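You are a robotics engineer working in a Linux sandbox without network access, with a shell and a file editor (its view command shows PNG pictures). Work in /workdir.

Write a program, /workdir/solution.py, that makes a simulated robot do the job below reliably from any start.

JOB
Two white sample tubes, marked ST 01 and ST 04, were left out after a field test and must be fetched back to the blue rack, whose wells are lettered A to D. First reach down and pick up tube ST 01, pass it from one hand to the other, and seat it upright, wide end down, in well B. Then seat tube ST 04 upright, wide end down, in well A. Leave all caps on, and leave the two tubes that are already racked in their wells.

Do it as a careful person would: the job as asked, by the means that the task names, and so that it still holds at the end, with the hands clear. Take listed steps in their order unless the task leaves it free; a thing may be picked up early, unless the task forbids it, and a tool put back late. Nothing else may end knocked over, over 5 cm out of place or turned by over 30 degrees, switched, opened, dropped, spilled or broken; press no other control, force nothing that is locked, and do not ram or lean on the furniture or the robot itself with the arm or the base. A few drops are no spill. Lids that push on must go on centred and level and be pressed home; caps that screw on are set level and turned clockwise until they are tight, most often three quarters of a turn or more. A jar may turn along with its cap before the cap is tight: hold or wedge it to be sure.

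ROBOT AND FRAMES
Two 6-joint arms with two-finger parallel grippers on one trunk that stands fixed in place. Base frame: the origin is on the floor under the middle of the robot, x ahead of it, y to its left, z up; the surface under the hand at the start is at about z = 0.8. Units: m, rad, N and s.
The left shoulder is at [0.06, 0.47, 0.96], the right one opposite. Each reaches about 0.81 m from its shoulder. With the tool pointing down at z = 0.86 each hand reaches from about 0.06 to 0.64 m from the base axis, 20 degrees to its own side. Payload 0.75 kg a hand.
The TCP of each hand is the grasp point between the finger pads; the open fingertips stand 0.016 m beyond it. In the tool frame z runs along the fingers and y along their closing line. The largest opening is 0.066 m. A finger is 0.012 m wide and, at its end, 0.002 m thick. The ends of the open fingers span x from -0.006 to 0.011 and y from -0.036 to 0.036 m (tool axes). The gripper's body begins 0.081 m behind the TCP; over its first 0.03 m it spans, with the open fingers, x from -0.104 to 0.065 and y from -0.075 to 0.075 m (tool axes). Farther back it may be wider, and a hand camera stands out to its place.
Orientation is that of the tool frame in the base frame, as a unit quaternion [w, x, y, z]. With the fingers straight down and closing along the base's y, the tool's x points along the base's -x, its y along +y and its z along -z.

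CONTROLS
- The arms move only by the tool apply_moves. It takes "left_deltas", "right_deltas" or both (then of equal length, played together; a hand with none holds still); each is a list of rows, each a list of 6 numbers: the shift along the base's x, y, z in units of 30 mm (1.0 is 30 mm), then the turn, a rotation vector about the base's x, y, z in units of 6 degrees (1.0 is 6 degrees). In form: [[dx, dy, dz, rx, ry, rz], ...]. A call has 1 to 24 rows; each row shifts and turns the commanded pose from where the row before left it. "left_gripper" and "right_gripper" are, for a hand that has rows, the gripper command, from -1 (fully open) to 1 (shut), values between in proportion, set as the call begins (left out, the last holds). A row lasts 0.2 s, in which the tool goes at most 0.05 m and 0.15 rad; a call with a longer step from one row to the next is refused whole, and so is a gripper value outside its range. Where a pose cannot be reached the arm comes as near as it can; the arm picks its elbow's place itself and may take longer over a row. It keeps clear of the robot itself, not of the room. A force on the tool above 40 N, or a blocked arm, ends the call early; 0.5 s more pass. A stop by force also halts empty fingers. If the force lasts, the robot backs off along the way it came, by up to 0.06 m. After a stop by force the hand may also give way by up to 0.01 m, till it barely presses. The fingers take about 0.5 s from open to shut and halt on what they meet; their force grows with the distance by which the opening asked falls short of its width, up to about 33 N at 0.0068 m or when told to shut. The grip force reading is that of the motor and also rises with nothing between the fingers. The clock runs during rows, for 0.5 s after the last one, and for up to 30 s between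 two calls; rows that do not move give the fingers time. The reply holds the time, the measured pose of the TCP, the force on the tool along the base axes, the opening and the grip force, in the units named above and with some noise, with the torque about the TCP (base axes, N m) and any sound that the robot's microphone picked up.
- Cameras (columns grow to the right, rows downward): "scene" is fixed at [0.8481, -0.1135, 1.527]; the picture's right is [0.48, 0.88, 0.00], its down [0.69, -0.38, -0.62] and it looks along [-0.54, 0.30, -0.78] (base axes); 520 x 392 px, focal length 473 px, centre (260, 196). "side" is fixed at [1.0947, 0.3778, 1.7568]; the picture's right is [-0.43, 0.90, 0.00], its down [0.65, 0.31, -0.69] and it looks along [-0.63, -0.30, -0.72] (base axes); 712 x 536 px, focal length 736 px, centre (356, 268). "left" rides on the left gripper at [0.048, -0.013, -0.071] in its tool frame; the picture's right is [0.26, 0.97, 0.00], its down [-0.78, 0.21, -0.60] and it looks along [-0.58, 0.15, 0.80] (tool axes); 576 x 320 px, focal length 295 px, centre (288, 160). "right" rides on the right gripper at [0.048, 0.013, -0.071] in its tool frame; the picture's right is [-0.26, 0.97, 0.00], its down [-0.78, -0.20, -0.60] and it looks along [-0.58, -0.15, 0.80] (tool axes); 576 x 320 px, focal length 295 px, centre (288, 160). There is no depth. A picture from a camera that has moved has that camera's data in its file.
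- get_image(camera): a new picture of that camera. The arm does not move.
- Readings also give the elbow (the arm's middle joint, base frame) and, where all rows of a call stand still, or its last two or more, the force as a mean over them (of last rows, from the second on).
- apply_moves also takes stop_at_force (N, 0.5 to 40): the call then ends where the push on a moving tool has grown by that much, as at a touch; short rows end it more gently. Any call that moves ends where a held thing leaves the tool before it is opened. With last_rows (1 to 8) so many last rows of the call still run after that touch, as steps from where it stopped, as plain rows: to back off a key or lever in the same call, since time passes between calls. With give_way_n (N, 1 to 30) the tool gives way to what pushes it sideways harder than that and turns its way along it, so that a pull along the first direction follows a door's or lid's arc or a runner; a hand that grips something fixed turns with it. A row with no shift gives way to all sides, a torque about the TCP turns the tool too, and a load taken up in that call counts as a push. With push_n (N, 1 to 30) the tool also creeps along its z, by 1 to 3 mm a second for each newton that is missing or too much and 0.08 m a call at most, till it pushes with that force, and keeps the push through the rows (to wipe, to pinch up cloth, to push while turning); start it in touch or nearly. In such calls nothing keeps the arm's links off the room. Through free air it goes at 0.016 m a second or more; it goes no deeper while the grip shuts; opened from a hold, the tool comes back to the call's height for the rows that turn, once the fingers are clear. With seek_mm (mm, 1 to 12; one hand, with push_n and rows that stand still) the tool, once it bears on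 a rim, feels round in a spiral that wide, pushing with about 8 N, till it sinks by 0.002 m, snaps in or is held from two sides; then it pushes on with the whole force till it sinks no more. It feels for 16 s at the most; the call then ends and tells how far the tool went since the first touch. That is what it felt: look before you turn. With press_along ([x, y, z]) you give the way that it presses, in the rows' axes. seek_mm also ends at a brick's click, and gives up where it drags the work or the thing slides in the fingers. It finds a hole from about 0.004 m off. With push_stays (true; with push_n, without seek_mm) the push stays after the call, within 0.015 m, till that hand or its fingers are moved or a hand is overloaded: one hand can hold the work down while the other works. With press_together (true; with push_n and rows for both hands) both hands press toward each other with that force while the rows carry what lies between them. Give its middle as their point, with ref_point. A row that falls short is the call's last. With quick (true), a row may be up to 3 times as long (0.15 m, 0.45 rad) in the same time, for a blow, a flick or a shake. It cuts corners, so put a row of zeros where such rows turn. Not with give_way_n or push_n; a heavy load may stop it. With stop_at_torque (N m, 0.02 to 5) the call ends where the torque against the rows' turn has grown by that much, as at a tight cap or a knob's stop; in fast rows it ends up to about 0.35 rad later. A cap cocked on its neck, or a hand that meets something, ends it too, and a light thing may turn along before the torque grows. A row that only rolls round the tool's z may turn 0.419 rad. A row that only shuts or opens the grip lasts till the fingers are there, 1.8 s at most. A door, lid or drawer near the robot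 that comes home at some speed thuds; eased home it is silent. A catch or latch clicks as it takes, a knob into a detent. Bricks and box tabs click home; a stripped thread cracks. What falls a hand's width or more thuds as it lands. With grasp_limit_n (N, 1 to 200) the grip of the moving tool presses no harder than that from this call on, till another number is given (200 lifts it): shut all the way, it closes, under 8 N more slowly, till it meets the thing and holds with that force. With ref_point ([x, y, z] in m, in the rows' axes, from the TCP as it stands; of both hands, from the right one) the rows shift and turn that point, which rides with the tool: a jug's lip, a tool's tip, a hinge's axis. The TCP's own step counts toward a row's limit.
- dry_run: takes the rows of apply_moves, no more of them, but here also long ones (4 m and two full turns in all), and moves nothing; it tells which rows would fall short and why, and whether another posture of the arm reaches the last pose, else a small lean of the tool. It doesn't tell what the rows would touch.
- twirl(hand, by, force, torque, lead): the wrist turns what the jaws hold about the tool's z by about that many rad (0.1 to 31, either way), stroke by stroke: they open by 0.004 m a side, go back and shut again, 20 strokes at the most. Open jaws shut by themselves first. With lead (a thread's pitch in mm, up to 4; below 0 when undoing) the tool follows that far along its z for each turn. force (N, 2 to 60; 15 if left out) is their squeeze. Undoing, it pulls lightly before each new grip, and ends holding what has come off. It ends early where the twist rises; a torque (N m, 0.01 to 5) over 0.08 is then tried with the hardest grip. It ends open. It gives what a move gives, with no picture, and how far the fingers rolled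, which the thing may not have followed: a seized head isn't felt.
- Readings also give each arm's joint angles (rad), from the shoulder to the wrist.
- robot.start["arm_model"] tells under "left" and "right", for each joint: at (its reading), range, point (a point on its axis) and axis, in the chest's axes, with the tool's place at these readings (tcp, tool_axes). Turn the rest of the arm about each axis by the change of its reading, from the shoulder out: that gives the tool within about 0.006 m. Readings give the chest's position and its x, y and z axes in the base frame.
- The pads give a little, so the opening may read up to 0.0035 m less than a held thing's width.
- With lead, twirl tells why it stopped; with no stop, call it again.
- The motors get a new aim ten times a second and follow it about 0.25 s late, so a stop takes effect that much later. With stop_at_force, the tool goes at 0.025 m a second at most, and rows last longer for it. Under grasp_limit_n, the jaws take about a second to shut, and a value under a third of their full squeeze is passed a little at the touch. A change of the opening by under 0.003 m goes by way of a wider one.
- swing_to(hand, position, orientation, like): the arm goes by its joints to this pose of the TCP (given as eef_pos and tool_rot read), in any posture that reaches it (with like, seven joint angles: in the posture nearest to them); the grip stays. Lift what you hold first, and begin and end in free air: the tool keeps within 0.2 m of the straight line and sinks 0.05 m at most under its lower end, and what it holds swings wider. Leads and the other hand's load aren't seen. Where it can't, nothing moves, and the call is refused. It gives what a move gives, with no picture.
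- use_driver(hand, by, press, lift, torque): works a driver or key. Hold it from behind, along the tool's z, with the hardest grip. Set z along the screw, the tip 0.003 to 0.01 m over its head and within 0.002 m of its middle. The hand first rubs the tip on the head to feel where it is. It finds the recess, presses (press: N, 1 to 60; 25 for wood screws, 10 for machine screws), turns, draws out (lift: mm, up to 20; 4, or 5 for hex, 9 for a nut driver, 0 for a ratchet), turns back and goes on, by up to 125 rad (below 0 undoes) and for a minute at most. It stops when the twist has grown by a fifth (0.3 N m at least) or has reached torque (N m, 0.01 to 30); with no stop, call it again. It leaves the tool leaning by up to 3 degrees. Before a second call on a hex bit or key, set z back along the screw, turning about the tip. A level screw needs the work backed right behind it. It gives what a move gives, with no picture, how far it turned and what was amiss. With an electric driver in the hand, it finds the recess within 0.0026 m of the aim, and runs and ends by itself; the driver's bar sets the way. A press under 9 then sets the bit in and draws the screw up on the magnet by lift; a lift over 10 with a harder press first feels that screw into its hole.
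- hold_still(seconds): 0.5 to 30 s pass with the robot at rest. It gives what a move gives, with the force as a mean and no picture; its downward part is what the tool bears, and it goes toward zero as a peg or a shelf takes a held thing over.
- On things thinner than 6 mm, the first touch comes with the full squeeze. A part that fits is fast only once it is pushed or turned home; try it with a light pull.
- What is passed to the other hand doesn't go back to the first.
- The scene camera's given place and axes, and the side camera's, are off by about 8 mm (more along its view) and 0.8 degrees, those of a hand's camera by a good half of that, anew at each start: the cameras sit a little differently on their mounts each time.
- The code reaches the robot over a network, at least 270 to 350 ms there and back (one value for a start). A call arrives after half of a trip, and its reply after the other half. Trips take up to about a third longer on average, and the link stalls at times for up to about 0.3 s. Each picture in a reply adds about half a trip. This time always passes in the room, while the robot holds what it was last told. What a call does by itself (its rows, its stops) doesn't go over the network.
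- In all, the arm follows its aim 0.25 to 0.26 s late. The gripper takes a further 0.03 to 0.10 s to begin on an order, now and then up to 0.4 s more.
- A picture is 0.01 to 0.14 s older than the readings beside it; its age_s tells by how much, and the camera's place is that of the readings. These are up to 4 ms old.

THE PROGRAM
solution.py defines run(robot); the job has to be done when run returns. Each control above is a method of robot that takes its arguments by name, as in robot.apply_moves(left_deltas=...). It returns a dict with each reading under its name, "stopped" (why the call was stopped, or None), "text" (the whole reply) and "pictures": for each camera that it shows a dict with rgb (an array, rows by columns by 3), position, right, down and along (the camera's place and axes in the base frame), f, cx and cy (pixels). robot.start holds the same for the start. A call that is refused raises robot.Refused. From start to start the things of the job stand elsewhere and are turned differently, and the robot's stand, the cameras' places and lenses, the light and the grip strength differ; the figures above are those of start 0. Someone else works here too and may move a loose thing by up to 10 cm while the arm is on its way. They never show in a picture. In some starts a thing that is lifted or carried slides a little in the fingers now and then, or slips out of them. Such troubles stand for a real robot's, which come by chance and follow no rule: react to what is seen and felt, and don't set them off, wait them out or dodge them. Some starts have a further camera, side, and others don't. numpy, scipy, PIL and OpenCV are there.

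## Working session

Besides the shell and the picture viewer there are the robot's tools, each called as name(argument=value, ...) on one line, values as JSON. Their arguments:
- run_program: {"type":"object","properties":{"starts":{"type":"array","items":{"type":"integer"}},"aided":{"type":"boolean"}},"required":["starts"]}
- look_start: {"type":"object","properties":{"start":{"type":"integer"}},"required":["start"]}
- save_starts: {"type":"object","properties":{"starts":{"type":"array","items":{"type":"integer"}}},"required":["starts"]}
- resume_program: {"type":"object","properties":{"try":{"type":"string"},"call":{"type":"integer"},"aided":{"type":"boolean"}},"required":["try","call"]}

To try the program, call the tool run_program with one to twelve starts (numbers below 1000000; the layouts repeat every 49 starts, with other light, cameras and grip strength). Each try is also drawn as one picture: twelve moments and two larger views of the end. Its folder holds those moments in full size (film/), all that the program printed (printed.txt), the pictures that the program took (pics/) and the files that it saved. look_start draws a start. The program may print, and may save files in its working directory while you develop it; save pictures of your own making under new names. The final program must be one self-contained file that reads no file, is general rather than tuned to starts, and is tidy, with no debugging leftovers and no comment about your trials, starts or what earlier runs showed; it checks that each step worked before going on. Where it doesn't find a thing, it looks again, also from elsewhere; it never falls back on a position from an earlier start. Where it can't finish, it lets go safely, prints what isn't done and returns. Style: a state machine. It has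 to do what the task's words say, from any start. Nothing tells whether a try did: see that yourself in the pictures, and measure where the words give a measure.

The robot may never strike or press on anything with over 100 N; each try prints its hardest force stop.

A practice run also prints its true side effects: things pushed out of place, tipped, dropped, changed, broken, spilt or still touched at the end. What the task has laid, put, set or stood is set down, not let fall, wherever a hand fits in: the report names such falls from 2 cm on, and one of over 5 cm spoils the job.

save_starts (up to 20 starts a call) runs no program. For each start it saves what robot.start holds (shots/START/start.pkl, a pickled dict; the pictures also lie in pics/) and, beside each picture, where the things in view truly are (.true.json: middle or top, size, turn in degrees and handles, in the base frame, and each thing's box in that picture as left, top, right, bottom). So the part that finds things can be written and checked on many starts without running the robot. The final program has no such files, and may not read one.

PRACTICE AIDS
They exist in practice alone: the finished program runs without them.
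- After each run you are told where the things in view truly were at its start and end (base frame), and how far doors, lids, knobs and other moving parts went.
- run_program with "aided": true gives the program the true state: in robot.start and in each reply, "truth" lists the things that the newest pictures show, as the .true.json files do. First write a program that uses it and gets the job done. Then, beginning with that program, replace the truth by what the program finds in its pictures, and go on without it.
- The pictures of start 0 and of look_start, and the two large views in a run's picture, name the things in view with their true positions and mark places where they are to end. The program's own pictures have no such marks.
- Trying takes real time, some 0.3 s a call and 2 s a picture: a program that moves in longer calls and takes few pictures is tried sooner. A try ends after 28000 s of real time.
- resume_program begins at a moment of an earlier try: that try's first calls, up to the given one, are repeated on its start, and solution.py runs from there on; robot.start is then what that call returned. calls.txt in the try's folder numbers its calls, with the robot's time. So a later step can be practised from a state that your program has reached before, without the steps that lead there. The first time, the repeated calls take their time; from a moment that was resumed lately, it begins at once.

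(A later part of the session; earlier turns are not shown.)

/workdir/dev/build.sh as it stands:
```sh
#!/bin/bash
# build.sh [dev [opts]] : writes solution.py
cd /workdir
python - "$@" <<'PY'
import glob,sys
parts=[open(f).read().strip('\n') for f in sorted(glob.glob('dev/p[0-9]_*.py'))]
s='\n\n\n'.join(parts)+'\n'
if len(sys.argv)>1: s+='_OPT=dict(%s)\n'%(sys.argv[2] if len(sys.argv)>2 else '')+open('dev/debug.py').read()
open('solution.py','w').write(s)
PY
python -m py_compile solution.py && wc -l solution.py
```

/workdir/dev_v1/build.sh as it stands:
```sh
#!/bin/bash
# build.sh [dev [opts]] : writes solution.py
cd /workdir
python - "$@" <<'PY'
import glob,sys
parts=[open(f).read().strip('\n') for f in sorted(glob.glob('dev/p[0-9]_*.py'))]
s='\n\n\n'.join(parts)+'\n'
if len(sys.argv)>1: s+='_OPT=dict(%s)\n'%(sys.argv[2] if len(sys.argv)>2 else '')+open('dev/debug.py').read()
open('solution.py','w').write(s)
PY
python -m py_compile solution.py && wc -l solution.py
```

```bash
cd /workdir/dev; cat p0_base.py p6_job.py
```

```text
"""Fetches the sample tubes ST 01 and ST 04 back to wells B and A of the blue rack.

Things are found by fitting models of them to the pictures, and every camera is tied to the
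rack. The hands hold a tube from the side and correct their own errors from what they see.
"""
import contextlib
import copy
import enum
import itertools

import cv2
import numpy as np
from scipy.ndimage import gaussian_filter, gaussian_filter1d, maximum_filter, maximum_filter1d
from scipy.spatial.distance import cdist
from scipy.spatial.transform import Rotation

UP = np.array([0.0, 0.0, 1.0])
TABLE_Z = 0.8
WORK_AREA = np.array([[0.16, -0.55], [0.88, 0.62]])  # the part of the table that the hands can reach
DEG = np.pi / 180
RANDOM = np.random.default_rng(0)


class Setback(Exception):
    """A step did not work; the job has to take stock before it goes on."""


# --------------------------------------------------------------------- geometry

def length(v):
    return np.linalg.norm(v, axis=-1)


def unit(v):
    return v / np.maximum(length(v)[..., None], 1e-12)


def turn(vector):
    return Rotation.from_rotvec(vector).as_matrix()


def turn_vector(matrix):
    return Rotation.from_matrix(matrix).as_rotvec()


def about(axis, angle):
    """Rotation matrices about the x (0), y (1) or z (2) axis."""
    i, j = (axis + 1) % 3, (axis + 2) % 3
    matrix = np.zeros(np.shape(angle) + (3, 3))
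    matrix[..., axis, axis] = 1
    matrix[..., i, i] = matrix[..., j, j] = np.cos(angle)
    matrix[..., j, i], matrix[..., i, j] = np.sin(angle), -np.sin(angle)
    return matrix


SIDES = about(2, np.arange(0, 360, 10) * DEG)[..., 0]  # level directions all round


def transposed(matrix):
    return np.swapaxes(matrix, -1, -2)


def angle_between(a, b):
    return np.arctan2(length(np.cross(a, b)), (a * b).sum(-1))


def swing(a, b):
    """The least rotation that takes direction a to direction b."""
    return turn(unit(np.cross(a, b)) * angle_between(a, b))


def ramp(value, full):
    return np.clip(value / full, 0.0, 1.0)


def within_work_area(points):
    return ((points[..., :2] > WORK_AREA[0]) & (points[..., :2] < WORK_AREA[1])).all(-1)


def table_grid(pitch, height):
    """Rows and columns of points that cover the work area at this height."""
    x, y = np.mgrid[slice(*WORK_AREA[:, 0], pitch), slice(*WORK_AREA[:, 1], pitch)]
    return np.dstack([x, y, np.full(x.shape, TABLE_Z + height)])


class Pose:
    """A rigid frame, or a row of them: position p and axes R (as columns)."""

    def __init__(self, p=(0, 0, 0), R=np.eye(3)):
        rows = np.broadcast_shapes(np.shape(p)[:-1], np.shape(R)[:-2])
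        self.p, self.R = p + np.zeros(rows + (3,)), R + np.zeros(rows + (3, 3))

    def __matmul__(self, other):
        return Pose(self.p + (self.R @ other.p[..., None])[..., 0], self.R @ other.R)

    def __getitem__(self, rows):
        return Pose(self.p[rows], self.R[rows])

    @property
    def axis(self):
        return self.R[..., 2]

    def inverse(self):
        return Pose(R=transposed(self.R)) @ Pose(-self.p)

    def point(self, local):
        """These local points in the base frame; a row of frames gives a set of points each."""
        return np.asarray(local) @ transposed(self.R) + (self.p if self.p.ndim == 1 else self.p[:, None])

    def local(self, points):
        return self.inverse().point(points)

    def at(self, height):
        """The point at this height on the frame's z axis."""
        return self.p + np.multiply.outer(height, self.axis)

    def shifted(self, offset):
        return Pose(self.p + offset, self.R)

    def nudged(self, step, pivot):
        """Turned by step[3:] about the pivot, then shifted by step[:3]."""
        return Pose(pivot + step[..., :3], turn(step[..., 3:])) @ self.shifted(-pivot)

    def step_to(self, other):
        """The shift and turn from this pose to the other."""
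        return np.concatenate([other.p - self.p, turn_vector(other.R @ transposed(self.R))], -1)


def lining_up(a, b):
    """The least motion that takes the origin and z axis of pose a to those of pose b."""
    return Pose(b.p, swing(a.axis, b.axis)) @ Pose(-a.p)


def rod(a, b, radius, count):
    """A row of spheres (x, y, z, radius) from a to b."""
    return np.insert(np.linspace(a, b, count, axis=-2), 3, radius, -1)


def placed(pose, spheres):
    return np.insert(pose.point(spheres[:, :3]), 3, spheres[:, 3], -1)


def subsets(items):
    """All choices from these items, the fullest first."""
    return [chosen for count in range(len(items), 0, -1) for chosen in itertools.combinations(items, count)]


def anneal(score, start, spread, rounds=6, count=300):
    """Random search for the best score near a start; score takes rows of parameters."""
    best, spread = np.array(start, float), np.array(spread, float)
    for _ in range(rounds):
        trials = best + RANDOM.normal(size=(count, len(best))) * spread
        trials[0] = best
        scores = score(trials)
        best = trials[np.argmax(scores)]
        spread *= 0.65
    return best, scores.max()

# ---------------------------------------------------------------------- the job

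ORDERS = {"ST 01": "B", "ST 04": "A"}
TO_BE_PASSED = "ST 01"
PITCHES = (8, 15, 22, 29, 36)
GIVING_GRIPS = side_grips({0.155: 0, 0.097: 1}, PITCHES[:4])
TAKING_GRIPS = side_grips({0.097: 0, 0.089: 0.4, 0.155: 0}, PITCHES[:4])
SEATING_GRIPS = side_grips({0.125: 0, 0.105: 0.2, 0.145: 0.2}, PITCHES)
LYING_GRIPS = side_grips({0.125: 0, 0.105: 0.2, 0.145: 0.2}, (0, 10, 20, 30), depth=-0.007)
DETOUR_COST = 25  # of standing a tube on the table to grasp it anew
# For a tube that lies far off: by its collar, the hand leaning back over its foot.
FAR_GRIPS = [(side_grip(0.058, -pitch * DEG, -0.007, np.pi), DETOUR_COST) for pitch in (20, 30, 40)]
TRIES_PER_HOLD, MOST_FRESH_STARTS = 4, 20


class State(enum.Enum):
    SURVEY = "find the rack and the tubes"
    IDENTIFY = "read the labels"
    REARRANGE = "stand a tube where its label can be seen"
    CHOOSE = "choose the next tube and the hand for it"
    REACH = "reach for the tube"
    GRASP = "grasp the tube"
    LIFT = "lift the tube"
    PRESENT = "hold the tube out to the other hand"
    LET_GO = "leave the tube to the other hand"
    HOVER = "bring the tube over its well"
    OBSERVE = "bring the free hand's camera to the well"
    ALIGN = "line the tube up with its well"
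    LOWER = "lower the tube into its well"
    RELEASE = "release the tube"
    PUT_DOWN = "stand the tube on the table"
    DRAW_BACK = "draw the hands back for a fresh start"
    FINISH = "take the hands clear"
    GIVE_UP = "let go safely"
    DONE = "done"


class Job:
    """The state machine: each state is a method that returns the next state."""

    def __init__(self, robot):
        self.world = World(robot)
        self.failures = Setback, robot.Refused
        self.tube = self.hand = None  # the tube whose turn it is, and the hand that is to grasp it
        self.grips = []               # the grips that it may use, with their costs
        self.stance = None            # the tool pose that it is bound for
        self.after_lift = None        # the state that is due while the tube is held
        self.fresh_starts = 0
        self.tries_left = 0           # with the present hold on the tube

    def run(self):
        state = State.SURVEY
        while state is not State.DONE:
            try:
                state = getattr(self, state.name.lower())()
            except self.failures as failure:
                print(f"Could not {state.value}: {failure}")
                for hand in self.world.hands:
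                    hand.shun(hand.joints)
                state = State.DRAW_BACK
        for line in self.left_undone() or ["Both tubes are seated in their wells."]:
            print(line)

    def waiting(self):
        """The tubes that are still to be seated, in their order."""
        return [tube for name in ORDERS for tube in self.world.tubes if tube.name == name and not self.is_seated(tube)]

    def left_undone(self):
        tubes = self.world.tubes
        lines = [f"Not done: {name} is not seated in well {letter}." for name, letter in ORDERS.items()
                 if not any(tube.name == name and self.is_seated(tube) for tube in tubes)]
        if not any(tube.name == TO_BE_PASSED and tube.receiver for tube in tubes):
            lines.append(f"Not done: {TO_BE_PASSED} has not been passed from hand to hand.")
        return lines + [f"Not done: the {hand.name} hand found no safe place to put its tube down."
                        for hand in self.world.hands if hand.load]

    @property
    def well(self):
        return well_pose(self.world.rack, ORDERS[self.tube.name])

    @property
    def over_well(self):
        """Where the tube first hovers, from its well: above it, and aside from its neighbours."""
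        offsets = [(self.well.p - tube.pose.p) * [1, 1, 0] for tube in self.world.resting(self.tube)]
        return 0.075 * UP + 0.012 * sum(unit(offset) for offset in offsets if length(offset) < 0.1)

    def seating_stance(self, hand, grip):
        return best_stance(hand, self.well, grip, self.world.things(self.tube), NARROW_OPENING, self.over_well,
                           self.world.eyes_on(self.well))

    def is_seated(self, tube):
        return (tube.set_down and not tube.lost and self.world.well_holding(tube.pose) == ORDERS[tube.name]
                and tube.pose.p[2] < TABLE_Z + WELL_FLOOR + 0.007 and tube.pose.axis[2] > np.cos(4 * DEG))

    # Taking stock.

    def survey(self):
        self.world.survey()
        return State.CHOOSE if self.world.tubes[0].name else State.IDENTIFY

    def identify(self):
        world, self.after_lift = self.world, State.PUT_DOWN
        for view in itertools.chain(world.fixed_views(), map(world.glance, world.hands)):
            world.read_labels(view)
        for attempt, tube in zip(range(12), itertools.cycle(sorted(world.tubes, key=lambda tube: tube.middle[0]))):
            if not (world.name_tubes() or tube.holder):
                hands = sorted(world.hands, key=lambda hand: length(hand.shoulder - tube.middle))
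                hand = hands[int(attempt % 6 in (2, 3) and length(hands[1].shoulder - tube.middle) < 0.8)]
                if not world.inspect(hand, tube, tube.label_prospects):
                    world.park(hand.other)
        return State.CHOOSE if world.name_tubes(lead=0.4) else State.REARRANGE

    def rearrange(self):
        self.world.forget_names()
        if self.tube and self.tube.holder:
            return State.PUT_DOWN
        self.plan(min(self.world.tubes, key=lambda tube: self.plan(tube, State.PUT_DOWN)), State.PUT_DOWN)
        return State.REACH

    def seatable(self, hand, grips):
        """These grips, with what it costs this hand to seat the tube in each added."""
        return [(grip, cost + self.seating_stance(hand, grip)[0]) for grip, cost in grips]

    def taking_grips(self, taker, giver_grip):
        grips = [(grip, cost) for grip, cost in TAKING_GRIPS if abs(grip.p[2] - giver_grip.p[2]) > 0.045]
        return [(grip, min(cost, DETOUR_COST)) for grip, cost in self.seatable(taker, grips)]

    def ways(self, hand):
        """What this hand could do with the tube: the state that would follow the lift, and the grips for that."""
        tube, upright = self.tube, self.tube.pose.axis[2] > 0.97
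        if tube.name and upright and (tube.receiver is hand or not (tube.receiver or tube.name == TO_BE_PASSED)):
            yield State.HOVER, self.seatable(hand, SEATING_GRIPS)
        if tube.name and not (upright and tube.receiver is hand):
            yield State.PRESENT, [(grip, cost + 4 + min(more for _, more in self.taking_grips(hand.other, grip)))
                                  for grip, cost in (GIVING_GRIPS if upright else FAR_GRIPS)]
        surcharge = DETOUR_COST + 3 * (tube.receiver is hand.other)
        yield State.PUT_DOWN, ([(grip, cost + surcharge) for grip, cost in SEATING_GRIPS]
                               + [(grip, cost + surcharge + 1) for grip, cost in LYING_GRIPS])

    def plan(self, tube, only=None):
        """Makes it this tube's turn and settles on the cheapest way to go on with it; gives the cost."""
        self.tube = tube
        cost, self.hand, self.after_lift, self.grips = min(
            ((float(best_grasp(hand, tube.pose, grips, self.world.things(tube))[0]), hand, state, grips)
             for hand in self.world.hands for state, grips in self.ways(hand) if only in (None, state)),
            key=lambda plan: plan[0])
        return cost

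    def must_make_room(self, first, second):
        """Whether the second tube hinders the first so much that it is safer to stand it aside."""
        hindered = self.plan(first)
        second.lost = True
        gain = hindered - self.plan(first)
        second.lost = False
        return gain > self.plan(second, State.PUT_DOWN) - DETOUR_COST + 2.5 + self.fresh_starts / 4

    def choose(self):
        waiting = self.waiting()
        if self.tube and self.tube.holder:
            self.tries_left -= 1
            return self.after_lift if self.tries_left > 0 else State.PUT_DOWN
        if not waiting:
            return State.FINISH
        if not (len(waiting) > 1 and self.must_make_room(*waiting) or np.isfinite(self.plan(waiting[0]))):
            raise Setback(f"{waiting[0].name} is out of reach")
        return State.REACH

    # Grasping, from the table or from the other hand.

    def reach(self):
        world, hand, tube = self.world, self.hand, self.tube
        if not (tube.holder or world.park(hand.other)) and world.park(hand):
            world.park(hand.other)
        _, self.stance, opening = best_grasp(hand, tube.pose, self.grips, world.obstacles(hand, tube))
        if not self.stance:
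            raise Setback("there is no room for the hand")
        ready = self.stance.shifted(STAND_OFF * backward(self.stance, tube.pose))
        if not tube.holder:
            overhead = np.r_[ready.p[:2], TABLE_Z + 0.3]
            world.inspect(hand, tube, lambda eyes: -12 * length(eyes - overhead))
        hand.open(opening)
        world.bring(hand, ready)
        return State.GRASP

    def grasp(self):
        world, hand, tube = self.world, self.hand, self.tube
        back, sighted = backward(self.stance, tube.pose), False
        if not tube.holder:
            world.watch()
        for gap, shift, tilt in ((0.042, 0.012, 3 * DEG), (0, 0.005, 1.5 * DEG), (0, 0.003, DEG)):
            if world.sight(world.hand_view(hand), tube, shift if sighted else 0.012, tilt):
                sighted = True
            elif gap or sighted:
                world.watch()
            else:
                raise Setback("the hand's camera does not show the tube")
            hand.glide(self.stance.shifted(gap * back), tube.pose.axis, across=0.004 if gap else 0.002)
        if not hand.close():
            raise Setback("the fingers have missed the tube")
        hand.load, self.tries_left = hand.tool.inverse() @ tube.pose, TRIES_PER_HOLD
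        giver, tube.holder, tube.set_down = tube.holder, hand, False
        if giver:
            giver.load, tube.receiver, self.after_lift = None, hand, State.HOVER
        return State.LET_GO if giver else State.LIFT

    def lift(self):
        self.hand.glide(self.hand.tool.shifted(0.05 * UP))
        self.world.check_grip(self.tube)
        return self.after_lift

    def present(self):
        world, giver = self.world, self.tube.holder
        self.hand, self.grips = giver.other, self.taking_grips(giver.other, giver.load.inverse())
        grip, _ = min(self.grips, key=lambda option: option[1], default=(None, None))
        tool = grip and meeting_place(giver, grip, world.things(), world.taken_places())
        if not tool:
            return State.PUT_DOWN
        world.park(self.hand)
        world.bring(giver, tool)
        world.check_grip(self.tube)
        return State.REACH

    def let_go(self):
        giver = self.hand.other
        giver.open()
        giver.glide(giver.tool.shifted(STAND_OFF * backward(giver.tool, self.tube.pose)))
        self.world.check_grip(self.tube)
        return State.HOVER

    # Seating.

    def hover(self):
        world, hand = self.world, self.tube.holder
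        cost, self.stance = self.seating_stance(hand, hand.load.inverse())
        if not np.isfinite(cost):
            return State.PUT_DOWN
        halts = self.stance.shifted(0.21 * UP + np.outer([0.03, 0.06, 0.09, 0.12], backward(self.stance, self.well)))
        if world.go(hand, halts[np.argsort(hand.overstretch(halts), kind="stable")]):
            world.check_grip(self.tube)
            self.stance = self.seating_stance(hand, hand.load.inverse())[1]
        world.bring(hand, self.stance.shifted(self.over_well))
        return State.OBSERVE

    def observe(self):
        world, hand, well = self.world, self.tube.holder, self.well
        fixed_sight = [*world.eyes_on(well), well.at(1)][0] - well.p

        def appeal(eyes):
            sights = eyes - well.at(WELL_DEPTH)
            return (2 * ramp(angle_between(sights, fixed_sight), 60 * DEG) - 14 * length(sights)
                    - 3 * np.abs(unit(sights)[:, 2] - 0.65))

        needed = well.point(np.vstack([0.03 * SIDES[::9] + WELL_DEPTH * UP, 0.018 * SIDES[::9] + 0.11 * UP]))
        points = np.vstack([needed, well.at(np.array([0.05, 0.14, 0.17])),
                            world.rack.point([(x, y, 0.015) for x in (-0.035, 0.035) for y in (0, 0.11)])])
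        ahead = hand.spheres(hand.solve(self.stance.shifted(np.outer([0, STAND_OFF], backward(self.stance, well)))))
        for least in (50, 40, 30, 19):
            if not world.look_at(hand.other, points, appeal, self.tube, ahead.reshape(-1, 4)):
                break
            view = world.hand_view(hand.other)
            if world.tie_to_rack(view, view.camera.p, 0.012, 2.5 * DEG) >= least and view.look(needed)[1].all():
                break
            hand.other.shun(hand.other.joints)
        return State.ALIGN

    def measure(self, shift, tilt):
        """Notes where the held tube is seen; gives its pose in its well's frame."""
        hand = self.tube.holder
        seen = self.world.measure_at_rack(self.tube, hand.other, shift, tilt)
        hand.note_load(seen)
        return self.well.inverse() @ seen

    def steer(self, height, **options):
        """Moves the tube upright onto its well's axis, its foot so high above the floor. Tells whether it got down."""
        hand, goal = self.tube.holder, self.well.shifted(height * UP)
        hand.glide(lining_up(hand.held, goal) @ hand.tool, **options)
        return hand.held.p[2] < goal.p[2] + 0.004

    def align(self):
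        self.measure(0.012, 3 * DEG)
        self.steer(WELL_DEPTH + 0.022)
        self.measure(0.006, 1.5 * DEG)
        for attempt in range(6):
            self.steer(WELL_DEPTH + 0.007, across=0.0008, along=0.003)
            seen = self.measure(0.004, 1.5 * DEG)
            if length(seen.p[:2]) < 0.0013 + 0.0002 * attempt and angle_between(seen.axis, UP) < 2 * DEG:
                return State.LOWER
        raise Setback("the tube does not come to rest over the well")

    def lower(self):
        for height in (WELL_DEPTH + 0.001, WELL_DEPTH - 0.005, WELL_DEPTH - 0.011):
            if not self.steer(height, pace=0.003, across=0.0015, along=0.003, deeper=WELL_DEPTH):
                break
        seen = self.measure(0.004, 1.5 * DEG)
        if seen.p[2] > WELL_DEPTH - 0.004 or length(seen.p[:2]) > 0.006:
            raise Setback("the tube has not gone into the well")
        for _ in range(3):
            self.steer(0.001, pace=0.004, across=0.003, along=0.003, deeper=0.003, attempts=3)
            if self.measure(0.004, 1.5 * DEG).p[2] < 0.005:
                return State.RELEASE
        raise Setback("the tube does not reach the well's floor")

    def leave(self):
        """Opens the hand a little and draws it back from the tube, which stays where it is."""
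        tube, hand = self.tube, self.tube.holder
        hand.relax()
        tube.resting, tube.holder, tube.unclear_to, centred = tube.pose, None, [], hand.tool
        hand.open(NARROW_OPENING)
        hand.glide(centred.shifted(0.008 * UP), across=0.003)
        hand.glide(centred.shifted(0.012 * UP + STAND_OFF * backward(centred, Pose())))
        hand.open()

    def release(self):
        tube, observer = self.tube, self.tube.holder.other
        tube.set_down = True
        self.leave()
        tube.resting = self.world.measure_at_rack(tube, observer, 0.004, 2 * DEG)
        if not self.is_seated(tube):
            tube.set_down = False
            raise Setback("the tube is not seated")
        return State.CHOOSE

    # Starting afresh, and ending.

    def put_down(self):
        world, hand = self.world, self.tube.holder
        y = 0 if self.tube in self.waiting()[:1] else world.rack.point([0, 0.35, 0])[1]
        tool = standing_place(hand, world.things(), world.taken_places(), y)
        if not tool:
            raise Setback("there is no room on the table")
        world.bring(hand, tool.shifted(0.06 * UP))
        world.check_grip(self.tube)
        hand.glide(lining_up(hand.held, Pose((*hand.held.p[:2], TABLE_Z + 0.025))) @ hand.tool)
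        hand.touch_down()
        self.leave()
        return State.DRAW_BACK

    def draw_back(self):
        for hand in sorted(self.world.hands, key=lambda hand: bool(hand.load)):
            hand.doubt = FLAW_DOUBT
            with contextlib.suppress(*self.failures):
                self.world.withdraw(hand)
                if not hand.load:
                    hand.open()
        self.fresh_starts += 1
        return State.SURVEY if self.fresh_starts < MOST_FRESH_STARTS else State.GIVE_UP

    def finish(self):
        for hand in self.world.hands * 2:
            self.world.park(hand)
        self.world.watch()
        return State.DONE

    def give_up(self):
        self.world.unsure = False
        for _ in range(3):
            with contextlib.suppress(*self.failures):
                if any(hand.load for hand in self.world.hands):
                    self.put_down()
            self.draw_back()
        return State.DONE


def run(robot):
    Job(robot).run()
```

```bash
cd /workdir/dev; cat p4_plan.py
```

```text
# ------------------------------------------------------------- choosing postures

STAND_OFF = 0.085


def side_grip(height, pitch, depth, roll=0):
    """The tool, in a tube's frame, that holds it at this height with the fingers pitched down;
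    the tube's axis passes so deep behind the TCP."""
    axes = about(1, pitch) @ about(0, roll) @ LEVEL_TOOL
    return Pose(height * UP - axes @ [0.003, 0, -depth], axes)


def side_grips(height_costs, pitches, depth=0.003):
    """Grips, each with a cost, among those that keep the cap off the gripper's body."""
    return [(side_grip(height, pitch * DEG, depth), cost + 0.015 * abs(pitch - 22))
            for (height, cost), pitch in itertools.product(height_costs.items(), pitches)
            if (TUBE_LENGTH - height) * np.sin(pitch * DEG) < 0.055]


def backward(tools, tube):
    """The direction in which the hand draws away from a tube."""
    square = unit(np.cross(tube.axis, tools.R[..., 1]))
    return np.where((square * tools.axis).sum(-1, keepdims=True) > 0, -square, square)


def squared(grip):
    """The grip, turned about the tube so that the hand comes along the tube frame's x."""
    x, y, _ = -backward(grip, Pose())
    return Pose(R=about(2, -np.arctan2(y, x))) @ grip


def posture_costs(hand, tools, shifts, obstacles, opening=FULL_OPENING, loaded=False):
    """How awkward each of a row of tool poses is, together with these shifts of it."""
    joints = hand.solve(tools)
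    postures = [joints] + [hand.solve(tools.shifted(shift), joints) for shift in shifts]
    stretch = np.array([hand.stretch(tools.shifted(shift)) for shift in [0, *shifts]])
    costs = (0.3 * np.abs(joints[:, 3]) + 0.1 * np.abs(joints[:, 5])
             + 0.5 * np.max([np.abs(other - joints)[:, 3] for other in postures], 0)
             + 40 * np.maximum(stretch.max(0) - EASY_STRETCH, 0) + 10 * np.maximum(0.25 - stretch.min(0), 0)
             + np.max([hand.dislike(posture) for posture in postures], 0))
    costs[np.isnan(costs)] = np.inf
    rows = np.isfinite(costs)
    if rows.any():
        gaps = np.min([hand.gaps(joints[rows], obstacles, HOLDING_OPENING, loaded)]
                      + [hand.gaps(posture[rows], obstacles, opening, loaded) for posture in postures], 0)
        nearness = np.maximum(0.055 - gaps, 0) ** 2
        costs[rows] += np.where(gaps.min(1) > 0.002, 800 * nearness.max(1) + 150 * nearness.sum(1), np.inf)
    return costs


def hidden_share(tools, tube, eye):
    """For a row of tool poses: how much of a tube the gripper's body hides from this eye."""
    points = tube.at(np.linspace(0.03, 0.19, 5))
    sights = points + np.multiply.outer(np.linspace(0.05, 0.25, 9), unit(eye - points))
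    gaps = cdist(tools.local(sights.reshape(-1, 3)).reshape(-1, 3), PALM_SPHERES[:, :3]) - PALM_SPHERES[:, 3]
    return ramp(0.02 - gaps.min(1).reshape(-1, *sights.shape[:2]).min(1), 0.02).mean(1)


def best_stance(hand, tube, grip, obstacles, opening, rise=0.05 * UP, eyes=()):
    """The best side from which to have a tube in this grip, in sight of one of these eyes: its
    cost and the tool's pose."""
    tools = tube @ Pose(R=about(2, np.arange(0, 360, 4) * DEG)) @ squared(grip)
    back = STAND_OFF * backward(tools, tube)
    costs = posture_costs(hand, tools, [back / 2, back, rise], obstacles, opening)
    if eyes:
        shares = [hidden_share(tools, tube, eye) for eye in eyes]
        costs += 1.5 * np.min(shares, 0) + 0.3 * np.mean(shares, 0)
    return costs.min(), tools[np.argmin(costs)]


def best_grasp(hand, tube, grips, obstacles):
    """The cost, the tool's pose and the opening of the best grasp with one of these grips."""
    best = np.inf, None, None
    for opening, surcharge in ((FULL_OPENING, 0), (NARROW_OPENING, 1.5)):
        for grip, cost in grips:
            if cost + surcharge < best[0]:
                more, tool = best_stance(hand, tube, grip, obstacles, opening)
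                best = min(best, (cost + surcharge + more, tool, opening), key=lambda grasp: grasp[0])
    return best


def crowding(feet, others):
    """A cost for having a tube's foot near these other places."""
    gaps = cdist(feet[:, :2], np.array(others)[:, :2]).min(1)
    return np.where(gaps > 0.07, 8 * np.maximum(0.15 - gaps, 0), np.inf)


def meeting_place(giver, taker_grip, obstacles, others):
    """The giver's tool pose for passing its tube on: low, roomy and easy for both arms; or None."""
    taker, count = giver.other, 1500
    feet = RANDOM.uniform([0.28, -0.18, TABLE_Z + 0.04], [0.52, 0.18, TABLE_Z + 0.26], (count, 3))
    across = np.arctan2(*(taker.shoulder - giver.shoulder)[1::-1])
    headings = across + RANDOM.uniform(-40, 40, count) * DEG
    costs, tools = 4 * feet[:, 2] + crowding(feet, others), {}
    for hand, grip, heading in ((giver, squared(giver.load.inverse()), headings),
                                (taker, taker_grip, headings + np.pi + RANDOM.uniform(-35, 35, count) * DEG)):
        tools[hand] = Pose(feet, about(2, heading)) @ grip
        costs += posture_costs(hand, tools[hand], [STAND_OFF * backward(tools[hand], Pose())], obstacles,
                               loaded=hand is giver)
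    return tools[giver][np.argmin(costs)] if np.isfinite(costs.min()) else None


def standing_place(hand, obstacles, others, y):
    """The tool's pose for standing its tube on the table in front of the robot, near this y; or None."""
    count = 2000
    feet = RANDOM.uniform([0.28, -0.2, TABLE_Z], [0.42, 0.32, TABLE_Z], (count, 3))
    tools = Pose(feet, about(2, RANDOM.uniform(-np.pi, np.pi, count))) @ squared(hand.load.inverse())
    costs = (3 * crowding(feet, others) + 3 * np.abs(feet[:, 1] - y)
             + posture_costs(hand, tools, [0.06 * UP, STAND_OFF * backward(tools, Pose())], obstacles))
    return tools[np.argmin(costs)] if np.isfinite(costs.min()) else None


def lookouts(hand, points, appeal, obstacles, blockers):
    """Tool poses, best first, in which the hand's camera sees these points.

    appeal rates a row of places for the camera; blockers are spheres that it cannot see through.
    """
    count, sample = 12000, hand.open_view
    axes = (about(2, RANDOM.uniform(-np.pi, np.pi, count)) @ about(1, RANDOM.uniform(35, 115, count) * DEG)
            @ about(0, RANDOM.normal(0, 20, count) * DEG) @ LEVEL_TOOL)
    aims = sample.rays(RANDOM.uniform([0.7, 0.35], [1.4, 1.3], (count, 2)) * sample.centre) @ sample.camera.R
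    tools = Pose(points.mean(0), axes) @ hand.mount.shifted(-hand.mount.p) @ Pose(
        -aims * RANDOM.uniform(0.16, 0.45, (count, 1))) @ hand.mount.inverse()
    joints = hand.solve(tools)
    rows = np.isfinite(joints[:, 0]) & (tools.p[:, 2] > TABLE_Z + 0.17) & (tools.p[:, 0] > WORK_AREA[0, 0])
    if not rows.any():
        return tools[rows]
    joints, tools = joints[rows], tools[rows]
    cameras = tools @ hand.mount
    pixels = sample.project(sample.camera.point(cameras.local(points).reshape(-1, 3)))
    in_view = np.mean([sample.sample(pixels + nudge)[1] for nudge in ((20, 0), (-20, 0), (0, 20), (0, -20))], 0)
    scores = (appeal(cameras.p) + 10 * in_view.reshape(len(joints), -1).mean(1) - hand.dislike(joints)
              - 0.8 * length((joints - hand.joints) * JOINT_WEIGHTS) - 0.15 * np.abs(joints[:, [3, 5]]).sum(1)
              - 60 * hand.overstretch(tools) - 0.6 * ramp(0.4 - np.abs(joints[:, 4]), 0.2))
    best = np.argsort(-scores)[:400]
    sights = np.linspace(cameras.p[best, None], points, 16, axis=2)
    blocked = (cdist(sights.reshape(-1, 3), blockers[:, :3]) < blockers[:, 3] + 0.008).any(1)
    gaps = hand.clearance(joints[best], obstacles)
    scores = scores[best] - 4 * blocked.reshape(sights.shape[:3]).any(2).mean(1) - 60 * np.maximum(0.06 - gaps, 0)
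    order = np.argsort(-scores)
    return tools[best[order[gaps[order] > 0.035][:4]]]
```

```bash
cd /workdir/dev; cat p5_world.py
```

```text
# -------------------------------------------------------------------- the world

TRUNK_SPHERES = np.vstack([rod((0, 0, 0.85), (0, 0, 1.5), 0.05, 12),                   # its post
                           rod((0.165, -0.36, 0.795), (0.165, 0.36, 0.795), 0.052, 13)])  # the edge of its deck
TUBE_TOPS = TUBE_LENGTH + WELL_FLOOR
FAR_OFF = np.array([0, 0, -100])
SEARCH_PATCHES = [(x, y, TABLE_Z) for x in (0.32, 0.48, 0.64) for y in (-0.3, -0.1, 0.1, 0.3, 0.5)]


class Tube:
    """A tube: where it is, what it is called and what has been done with it."""

    def __init__(self):
        self.resting, self.holder, self.lost = Pose(FAR_OFF), None, True
        self.set_down = False  # whether it was let go on a well's floor
        self.strayed = False   # whether the present survey has found it in a new place
        self.unclear_to = []   # the fixed cameras that cannot make it out where it is
        self.misses = 0        # how often in a row a close look has not shown it
        self.forget_name()

    def forget_name(self):
        self.name, self.receiver = None, None
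        self.votes = dict.fromkeys(DIGIT_STROKES, 0.0)
        self.sides_seen = np.zeros(len(SIDES), bool)

    @property
    def pose(self):
        return self.holder.held if self.holder else self.resting

    @property
    def middle(self):
        return self.pose.at(TUBE_MIDDLE)

    def sides_facing(self, eyes):
        """For each of a row of camera places, the sides of the tube on which it could read a label."""
        sights = self.pose.local(eyes) - LABEL_HEIGHT * UP
        return unit(sights * [1, 1, 0]) @ SIDES.T > np.cos(45 * DEG)

    def label_prospects(self, eyes):
        """Rates a row of camera places by how well they show sides of the tube that are yet unseen."""
        sights = eyes - self.middle
        distance = length(sights) ** 2 / length(np.cross(sights, self.pose.axis))
        return 1.3 * np.sqrt((self.sides_facing(eyes) & ~self.sides_seen).sum(1)) - 20 * np.maximum(distance - 0.4, 0)


class World:
    """What is known of the rack, the tubes and the cameras, and the ways to find out more."""

    def __init__(self, robot):
        self.robot = robot
        self.hands = left, right = Hand(robot, "left"), Hand(robot, "right")
        left.other, right.other = right, left
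        self.fixed = {name: View(picture) for name, picture in sorted(robot.start["pictures"].items())
                      if name not in ("left", "right")}
        self.rack = None
        self.tubes = [Tube(), Tube()]   # those that were left out
        self.racked = [Tube(), Tube()]  # those in the occupied wells
        self.unsure = True              # whether something may stand where nothing is known

    def resting(self, but=None):
        """The tubes that are at a known place and in no hand."""
        return [tube for tube in self.tubes + self.racked if not (tube.lost or tube.holder or tube is but)]

    def lost(self):
        return [tube for tube in self.tubes if tube.lost]

    def well_holding(self, pose):
        """The letter of the well that the foot of a tube in this pose is in, if any."""
        for letter in WELL_Y if self.rack else "":
            foot = well_pose(self.rack, letter).local(pose.p)
            if length(foot[:2]) < 0.013 and -0.015 < foot[2] < WELL_DEPTH - 0.003:
                return letter
        return None

    # Pictures.

    def picture(self, camera):
        return self.robot.get_image(camera=camera)["pictures"][camera]

    def fixed_views(self):
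        """New views of the fixed cameras, each taken only when it is asked for."""
        for name, earlier in self.fixed.items():
            view = View(self.picture(name))
            view.camera = earlier.camera
            yield view

    def eyes_on(self, well):
        """The places of the fixed cameras that have this well, and a tube in it, in their pictures."""
        return [view.camera.p for view in self.fixed.values() if view.look(well.at(np.array([0, 0.15])))[1].all()]

    def hand_view(self, hand):
        return hand.view(self.picture(hand.name))

    def arm_spheres(self, view, but=None):
        return np.vstack([hand.spheres(hand.joints, loaded=not (but and but.holder is hand))
                          for hand in self.hands if hand is not view.hand])

    def unblocked(self, view, target, but=None):
        """The view, masked where an arm or a tube is in front of the target point."""
        parts = [placed(tube.pose, TUBE_SPHERES[1:]) for tube in self.resting(but)]
        return view.without(np.vstack([self.arm_spheres(view, but)] + parts), target)

    def view_of(self, view, tube):
        """The view, masked where something is in front of this tube."""
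        view, letter = self.unblocked(view, tube.pose.at(0.15), tube), self.well_holding(tube.pose)
        if letter:
            hide_near_wall(view, well_pose(self.rack, letter))
        return view

    def share_in_sight(self, view, tube):
        return self.view_of(view, tube).look(tube.pose.at(np.linspace(0.05, 0.19, 15)))[1].mean()

    # What is in the way.

    def things(self, but=None):
        """Spheres that cover the table, the robot's trunk, the rack and the resting tubes."""
        table = [(0.45, 0, TABLE_Z + self.unsure * TUBE_TOPS - 1000, 1000)]
        shoulders = [rod(hand.shoulder - 0.12 * UP, hand.shoulder, 0.075, 3) for hand in self.hands]
        tubes = [placed(tube.pose, TUBE_SPHERES) for tube in self.resting(but)]
        return np.vstack([table, TRUNK_SPHERES, *shoulders, *tubes] + (
            [placed(self.rack, RACK_SPHERES)] if self.rack else []))

    def obstacles(self, hand, but=None):
        """All that this hand has to keep clear of, except for one tube."""
        other = hand.other
        return np.vstack([self.things(but), rod(other.shoulder, other.links(other.joints)[0], 0.05, 6),
                          other.spheres(other.joints, loaded=not (but and but.holder))])

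    def taken_places(self):
        return [tube.middle for tube in self.resting()] + [well_pose(self.rack, letter).p for letter in WELL_Y]

    # Going places.

    def go(self, hand, tools):
        """Takes the hand to the first of these tool poses to which there is a clear way."""
        for goal in hand.solve(tools):
            corners = hand.route(goal, self.obstacles(hand)) if np.isfinite(goal).all() else None
            if corners is not None:
                for start, end in zip(corners, corners[1:]):
                    self.walk(hand, start, end)
                return True
        return False

    def walk(self, hand, start, end):
        """Goes between two joint positions, with a look before each stretch that passes low by a tube."""
        stops = np.linspace(start, end, int(hand.span(start, end)[0] / 0.1) + 2)
        for i in range(len(stops) - 1):
            if hand.lowest(stops[i + 1]) < TUBE_TOPS and any(
                    hand.clearance(stops[i + 1, None], placed(tube.pose, TUBE_SPHERES)) < 0.1
                    for tube in self.resting()):
                if i:
                    hand.travel(stops[i])
                self.watch()
        hand.travel(end)

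    def bring(self, hand, tool):
        """Takes the hand to this tool pose, with the other one out of the way if need be."""
        tools = Pose(tool.p[None], tool.R)
        if not (self.go(hand, tools) or not hand.other.load and self.park(hand.other) and self.go(hand, tools)):
            hand.shun(hand.solve(tools))
            raise Setback(f"there is no clear way for the {hand.name} hand")

    def park(self, hand):
        """Takes the hand up and aside, near to its own shoulder."""
        inward = -np.sign(hand.shoulder[1])
        tools = Pose(hand.shoulder + [[0.3, 0.08 * inward, 0.17], [0.28, 0, 0.22], [0.3, 0, 0.29]],
                     about(2, 15 * DEG * inward) @ about(1, 60 * DEG) @ LEVEL_TOOL)
        return length(hand.tool.p - tools.p).min() < 0.04 or self.go(hand, tools)

    def withdraw(self, hand):
        """Draws a hand straight up to above the tubes, or else back, where that way is clear."""
        rise = max(TUBE_TOPS + 0.035 - hand.lowest(hand.joints), 0) * UP
        back = STAND_OFF * backward(hand.tool, Pose())
        for shift in (rise, rise / 2, rise / 4) if hand.load else (rise, rise + back, rise / 2 + back, back):
            path = hand.solve(hand.tool.shifted(np.linspace(0 * shift, shift, 12)), hand.joints)
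            if np.isfinite(path).all():
                gaps = hand.clearance(path, self.obstacles(hand))
                if gaps.min() > min(gaps[0], 0.02) - 0.005 and (hand.load or gaps[-1] > 0.025):
                    hand.glide(hand.tool.shifted(shift), across=0.008, along=0.008)
                    return

    def look_at(self, hand, points, appeal, but=None, keep_off=np.zeros((0, 4))):
        """Takes the hand to where its camera has a good view of these points."""
        blockers = self.obstacles(hand, but)
        return self.go(hand, lookouts(hand, points, appeal, np.vstack([self.obstacles(hand), keep_off]),
                                      blockers[blockers[:, 2] > TABLE_Z + 0.05]))

    # Finding things anywhere.

    def survey(self):
        """Finds the rack and each tube that no hand holds."""
        for tube in self.tubes:
            if tube.holder and not tube.holder.load:
                tube.resting, tube.holder = self.settled(Pose((*tube.holder.tool.p[:2], TABLE_Z))), None
            tube.lost = not tube.holder
        self.unsure, rack_found = True, False
        for attempt, views in enumerate(self.survey_views()):
            rack_found = rack_found or self.find_rack(views)
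            if rack_found and self.find_tubes(views, thoroughly=attempt > 0):
                if all(tube.strayed for tube in self.tubes):
                    self.forget_names()
                for tube in self.resting():
                    tube.strayed = False
                    tube.unclear_to = [name for name, view in zip(self.fixed, views) if self.stays(view, tube) is False]
                self.unsure = False
                return
        for tube in self.tubes:
            tube.misses = 0
        raise Setback("a tube is not to be seen" if rack_found else "the rack is not to be seen")

    def survey_views(self):
        """Sets of views: as things are, with the hands aside, and with a hand over each part of the table,
        from where the lost tubes were last seen outward."""
        yield list(self.fixed_views())
        for hand in self.hands:
            self.park(hand)
        yield list(self.fixed_views())
        last_seen = np.array([(*tube.middle[:2], TABLE_Z) for tube in self.lost() or self.tubes])
        patches = np.vstack([last_seen[within_work_area(last_seen)], SEARCH_PATCHES])
        for patch in patches[np.argsort(cdist(patches, last_seen).min(1))]:
            hand = min(self.hands, key=lambda hand: bool(hand.load) + length(hand.shoulder - patch))
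            points = patch + np.vstack([0.1 * SIDES[::6], 0.06 * SIDES[3::12] + 0.18 * UP])
            if self.park(hand.other) and self.look_at(hand, points, lambda eyes: 3 * unit(eyes - patch)[:, 2]):
                yield [*self.fixed_views(), self.glance(hand)]

    def rack_in(self, view):
        """The fit of the rack that clearly beats all others in a view, or None; its known place is favoured."""
        fits = search_rack(view.without(self.arm_spheres(view), FAR_OFF))
        if self.rack:
            fits = [fit for fit in fits if fit.pose.R[:, 0] @ self.rack.R[:, 0] > 0]
            for fit in fits:
                fit.merit += 35 * (rack_gap(fit.pose, self.rack) < 0.02)
        best = max(fits, key=lambda fit: fit.merit, default=None)
        rivals = [fit.merit for fit in fits if rack_gap(fit.pose, best.pose) > 0.03]
        return best if best and best.merit > max(rivals + [25]) + 15 else None

    def find_rack(self, views):
        """Looks for the rack anywhere in these views, and ties the fixed cameras among them to it."""
        fits = [fit for fit in map(self.rack_in, views) if fit]
        if not fits:
            return False
        best = max(fits, key=lambda fit: fit.merit)
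        poses = [fit.pose for fit in fits if rack_gap(fit.pose, best.pose) < 0.05]
        x, y, _ = np.mean([pose.p for pose in poses], 0)
        forward = np.mean([pose.R[:, 0] for pose in poses], 0)
        letters = [self.well_holding(tube.resting) for tube in self.tubes] + OCCUPIED
        rack = Pose((x, y, TABLE_Z), about(2, np.arctan2(forward[1], forward[0])))
        if not self.rack or rack_gap(rack, self.rack) > 0.006:
            self.rack = rack
        for tube, letter in zip(self.tubes + self.racked, letters):
            if letter:
                tube.resting = well_pose(self.rack, letter)
        for tube in self.racked:
            tube.lost = False
        for name, view in zip(self.fixed, views):
            if self.tie_to_rack(view, view.camera.p, 0.012, 0.5 * DEG):
                self.fixed[name] = view
        return True

    def find_tubes(self, views, thoroughly):
        """Looks for the lost tubes where they were and standing elsewhere; thoroughly, also fallen or
        partly hidden. Tells whether all are found.

        Where the fixed cameras have twice led a hand to no tube, only close looks count.
        """
        if any(tube.misses > 1 for tube in self.lost()):
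            for tube in self.lost():
                tube.lost = tube.misses > 1 or not any(self.stays(view, tube) for view in views)
            views = [view for view in views if view.hand]
        for tube in self.lost():
            tube.lost = not any(self.stays(view, tube) for view in views)
        if self.lost():
            fits = [fit for view in views for fit in standing_tubes(view.without(self.arm_spheres(view), FAR_OFF))]
            while self.lost() and self.claim(fits):
                pass
        while thoroughly and self.lost() and self.claim([
                fit for view in views for search in (standing_tubes, fallen_tubes)
                for fit in search(self.unblocked(view, FAR_OFF))]):
            pass
        return not self.lost()

    def claim(self, fits):
        """Takes the best sighting that is of no known tube for the lost tube that was nearest to it."""
        def gap(fit, pose):
            return length(fit.pose.at(TUBE_MIDDLE) - pose.at(TUBE_MIDDLE))

        fits = [fit for fit in fits if all(gap(fit, tube.pose) > 0.035 for tube in self.resting())]
        if fits:
            best = max(fits, key=lambda fit: fit.merit + 0.2 * sum(gap(fit, other.pose) < 0.03 for other in fits))
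            tube = min(self.lost(), key=lambda tube: gap(best, tube.pose))
            tube.strayed |= gap(best, tube.pose) > 0.03
            tube.resting, tube.lost = self.settled(best.pose), False
        return bool(fits)

    def settled(self, pose):
        """A tube that is seen upright in a well stands on the well's floor."""
        letter = self.well_holding(pose)
        return well_pose(self.rack, letter) if letter and pose.axis[2] > 0.99 else pose

    # Finding things near where they are expected.

    def stays(self, view, tube):
        """Whether a view shows a tube in its place; None if too much of that is hidden."""
        if self.share_in_sight(view, tube) < 0.8:
            return None
        fit = fit_tube([self.view_of(view, tube)], tube.middle, tube.pose.axis, slack_of(0.004, DEG), tube.pose)
        return bool(fit.merit > 1.1 and length(fit.pose.at(TUBE_MIDDLE) - tube.middle) < 0.012)

    def watch(self):
        """Makes sure, as far as the fixed cameras show it, that no tube and the rack have not been moved."""
        doubts = {tube: None for tube in self.resting(self.racked[1])}
        for name, view in zip(self.fixed, self.fixed_views()):
            for tube in [tube for tube in doubts if name not in tube.unclear_to]:
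                verdict = self.stays(view, tube)
                if verdict:
                    del doubts[tube]
                elif verdict is False:
                    doubts[tube] = False
            if not doubts:
                return
        if False in doubts.values():
            raise Setback("something is no longer in its place")

    def tie_to_rack(self, view, pivot, shift, tilt):
        """Corrects a view's camera by where it shows the rack; tells how many of the rack's edges it shows."""
        fit = fit_rack(self.unblocked(view, self.rack.p), self.rack, pivot, shift, tilt)
        if fit:
            if view.hand:
                view.hand.correct(fit.pose, self.rack, RACK_MARKS)
            view.camera = self.rack @ fit.pose.inverse() @ view.camera
        return fit.found if fit else 0

    def glance(self, hand):
        """A hand's view; both are corrected by the rack where that is well in the picture."""
        view = self.hand_view(hand)
        if self.rack and view.look(np.array([well_pose(self.rack, letter).p for letter in WELL_Y]))[1].all():
            self.tie_to_rack(view, view.camera.p, 0.012, 2.5 * DEG)
        return view

    def spot(self, views, tube, shift, tilt):
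        """Where these views show a tube: near its expected place or else farther off. None if they do not."""
        views = [self.view_of(view, tube) for view in views]
        for wider in (1, 2.5):
            fit = track_tube(views, tube.pose, wider * shift, wider * tilt)
            if fit:
                middle = fit.pose.at(TUBE_MIDDLE)
                if all(length(middle - other.middle) > min(length(middle - tube.middle), 0.04)
                       for other in self.resting(tube)):
                    return fit.pose
        return None

    def sight(self, view, tube, shift, tilt):
        """Learns from a view of a tube its label and the flaws of the hand that took it. Tells whether it is there."""
        seen = self.spot([view], tube, shift, tilt)
        if seen:
            self.note_label(view, tube, seen)
        if seen and view.hand:
            view.hand.correct(seen, tube.pose, TUBE_MARKS)
            view.camera = view.hand.tool @ view.hand.mount
        return bool(seen)

    def inspect(self, hand, tube, appeal):
        """Has a hand look at a resting tube from a place that appeals; tells whether there is such a place."""
        if not self.look_at(hand, tube.pose.at(np.linspace(0.02, 0.19, 5)), appeal, tube):
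            return False
        self.watch()
        view = self.glance(hand)
        tube.misses = 0 if self.sight(view, tube, 0.015, 3 * DEG) else tube.misses + 1
        if tube.misses:
            raise Setback("the hand's camera does not show the tube")
        self.read_labels(view, tube)
        return True

    def check_grip(self, tube):
        """Notes where the fixed cameras show a held tube."""
        views = [view for view in self.fixed_views() if self.share_in_sight(view, tube) > 0.45]
        for chosen, shift in itertools.product(subsets(views), (0.01, np.array([0.006, 0.006, 0.025]))):
            seen = self.spot(chosen, tube, shift, 4 * DEG)
            if seen:
                tube.holder.note_load(seen)
                return

    def measure_at_rack(self, tube, observer, shift, tilt):
        """Finds a tube relative to the rack, from as many cameras as agree on it."""
        close_up = self.hand_view(observer)
        tied = self.tie_to_rack(close_up, close_up.camera.p, 0.004, 0.7 * DEG)
        views = [view for view in self.fixed_views()
                 if self.tie_to_rack(view, self.rack.p, (0.005, 0.005, 0.002), np.array([0.2, 0.2, 1.5]) * DEG)]
        for chosen in subsets([close_up] + views):
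            seen = (len(chosen) > 1 or tied and close_up in chosen) and self.spot(chosen, tube, shift, tilt)
            if seen:
                self.note_label(close_up, tube, seen)
                return seen
        raise Setback("the tube cannot be made out at the rack")

    # Telling the tubes apart.

    def note_label(self, view, tube, seen):
        """Notes what a view shows of a tube's label. A label that belies its name voids both names."""
        reading = read_label(self.view_of(view, tube), seen)
        if reading and reading[0]:
            name, sureness = reading
            if tube.name not in (None, name) and sureness > 0.5:
                self.forget_names()
                raise Setback(f"the tube is marked {name}")
            tube.votes[name] += sureness
        elif reading:
            tube.sides_seen |= tube.sides_facing(view.camera.p[None])[0]

    def read_labels(self, view, but=None):
        for tube in self.resting(but):
            if tube in self.tubes and not tube.name and view.look(tube.pose.at(LABEL_HEIGHT)[None])[1].all():
                self.sight(view, tube, *((0.015, 3 * DEG) if view.hand else (0.004, 0.5 * DEG)))

    def name_tubes(self, lead=1.0):
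        """Names both tubes once the labels read so far give one way of naming them this lead."""
        names = list(DIGIT_STROKES)
        first, second = (tube.votes[names[0]] - tube.votes[names[1]] for tube in self.tubes)
        if abs(first - second) >= lead:
            for tube, name in zip(self.tubes, names if first > second else names[::-1]):
                tube.name = name
        return self.tubes[0].name is not None

    def forget_names(self):
        for tube in self.tubes:
            tube.forget_name()
```

```bash
cd /workdir/dev; ./build.sh dev "drop=['present']"; ls ../runs | tail -30
```

```text
2188 solution.py
022_start11
022_start12
023_start2
023_start20
023_start22
024_start209883
024_start382543
024_start594485
024_start761626
024_start874322
024_start952034
024_start970169
025_start105716
025_start21634
025_start416933
025_start753902
025_start884885
025_start933128
025_start972870
026_start14
026_start27
026_start3
027_start14
027_start22
027_start30
027_start41
028_start14
028_start20
028_start33
028_start4
```

```bash
cd /workdir; grep -n "TEST DROP" -A14 runs/027_start14/log.txt | cut -c1-260 | head -70
```

```text
69:  55.8 #38 TEST DROP
70-  63.9 #40 !! SETBACK the tube has left the left hand
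71-  63.9 #40 == DRAW_BACK left ST 01
72-  63.9 #40   glided left lead [0.0, 0.0, 0.0, 0.0, 0.0, 0.0] miss [0.0, 0.0, 0.0] [0.0, 0.0, 0.0]
73-  65.7 #41   glided right lead [-0.3, -0.9, -0.0, 0.4, -0.4, -0.5] miss [0.0, 0.0, 0.0] [0.0, 0.0, 0.0]
74-  65.7 #41 == SURVEY left ST 01
75-  65.7 #42   truth new [([0.739, 0.197, 0.816], 93)]
76-  65.7 #43   rack F (85, 105, [0.2, 0.0, 0.0])
77-  65.7 #43   rack F (102, 114, [-0.2, -0.0, -0.3])
78-  65.7 #43   stays False ST 01 [0.61  0.198 0.8  ] cam [ 0.97 -0.27  1.36]
79-  65.7 #43   stays False ST 01 [0.61  0.198 0.8  ] cam [0.92 0.45 1.35]
80-  65.7 #43   route left 2 cpu 0.0 q [16.2, -27.5, 107.8, -1.8, 71.3, 0.3] p [0.352 0.394 1.132]
81-  81.4 #49   arrived left miss [0.3, 2.0, -1.7] dq [-0.2, 0.1, 0.2, -0.3, 0.1, 0.2]
82-  81.4 #51   stays False ST 01 [0.61  0.198 0.8  ] cam [ 0.97 -0.27  1.36]
83-  81.4 #51   stays False ST 01 [0.61  0.198 0.8  ] cam [0.92 0.45 1.35]
```

run_program(starts=[14], aided=true)

```text
start 14: the program ran to its end; ended at 367 s after 246 calls; force stops 0; side effects: none; picture: runs/029_start14/film.png
truly, at the start (base frame, m): sample tube middle [0.61, 0.195, 0.895], turned -163.0 degrees; rack well B top [0.534, -0.082, 0.808], turned -90.0 degrees; sample tube middle [0.437, 0.048, 0.895], turned 19.0 degrees; rack well A top [0.534, -0.016, 0.808], turned -90.0 degrees; tube cap middle [0.437, 0.048, 0.986], turned 19.0 degrees; tube cap middle [0.534, -0.148, 0.995], turned -80.0 degrees; tube cap middle [0.534, -0.214, 0.995], turned -105.0 degrees; sample tube middle [0.534, -0.148, 0.903], turned -80.0 degrees; sample tube middle [0.534, -0.214, 0.903], turned -105.0 degrees; tube cap middle [0.61, 0.195, 0.986], turned -163.0 degrees; blue tube rack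 middle [0.53, -0.115, 0.819], turned -90.0 degrees; crust crumb middle [0.505, 0.209, 0.804], turned -71.0 degrees; crust crumb middle [0.519, 0.237, 0.804], turned -37.0 degrees; crust crumb middle [0.555, 0.197, 0.803], turned 88.0 degrees; crust crumb middle [0.564, 0.212, 0.803], turned 82.0 degrees; crust crumb middle [0.584, 0.248, 0.804], turned 28.0 degrees
truly, at the end (base frame, m): sample tube middle [0.535, -0.081, 0.903], turned 56.0 degrees; rack well B top [0.534, -0.082, 0.808], turned -90.0 degrees; sample tube middle [0.535, -0.015, 0.903], turned -14.0 degrees; rack well A top [0.534, -0.016, 0.808], turned -90.0 degrees; tube cap middle [0.534, -0.214, 0.995], turned -105.0 degrees; tube cap middle [0.534, -0.148, 0.995], turned -80.0 degrees; sample tube middle [0.534, -0.214, 0.903], turned -105.0 degrees; tube cap middle [0.535, -0.081, 0.995], turned 56.0 degrees; sample tube middle [0.534, -0.148, 0.903], turned -80.0 degrees; crust crumb middle [0.519, 0.237, 0.804], turned -37.0 degrees; crust crumb middle [0.505, 0.209, 0.804], turned -71.0 degrees; grey rock core middle [0.545, -0.551, 0.809], turned -90.0 degrees; brown rock core middle [0.545, -0.591, 0.809], turned -90.0 degrees; crust crumb middle [0.584, 0.248, 0.804], turned 28.0 degrees; crust crumb middle [0.564, 0.212, 0.803], turned 82.0 degrees; white core tray middle [0.545, -0.59, 0.806], turned -90.0 degrees
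truly, parts that move: tester power switch turns from 0 (shut) to 18 (open) degrees: -0 at the start, -0 to -0 on the way, -0 at the end
Could not hold the tube out to the other hand: the tube has left the left hand
Both tubes are seated in their wells.
```

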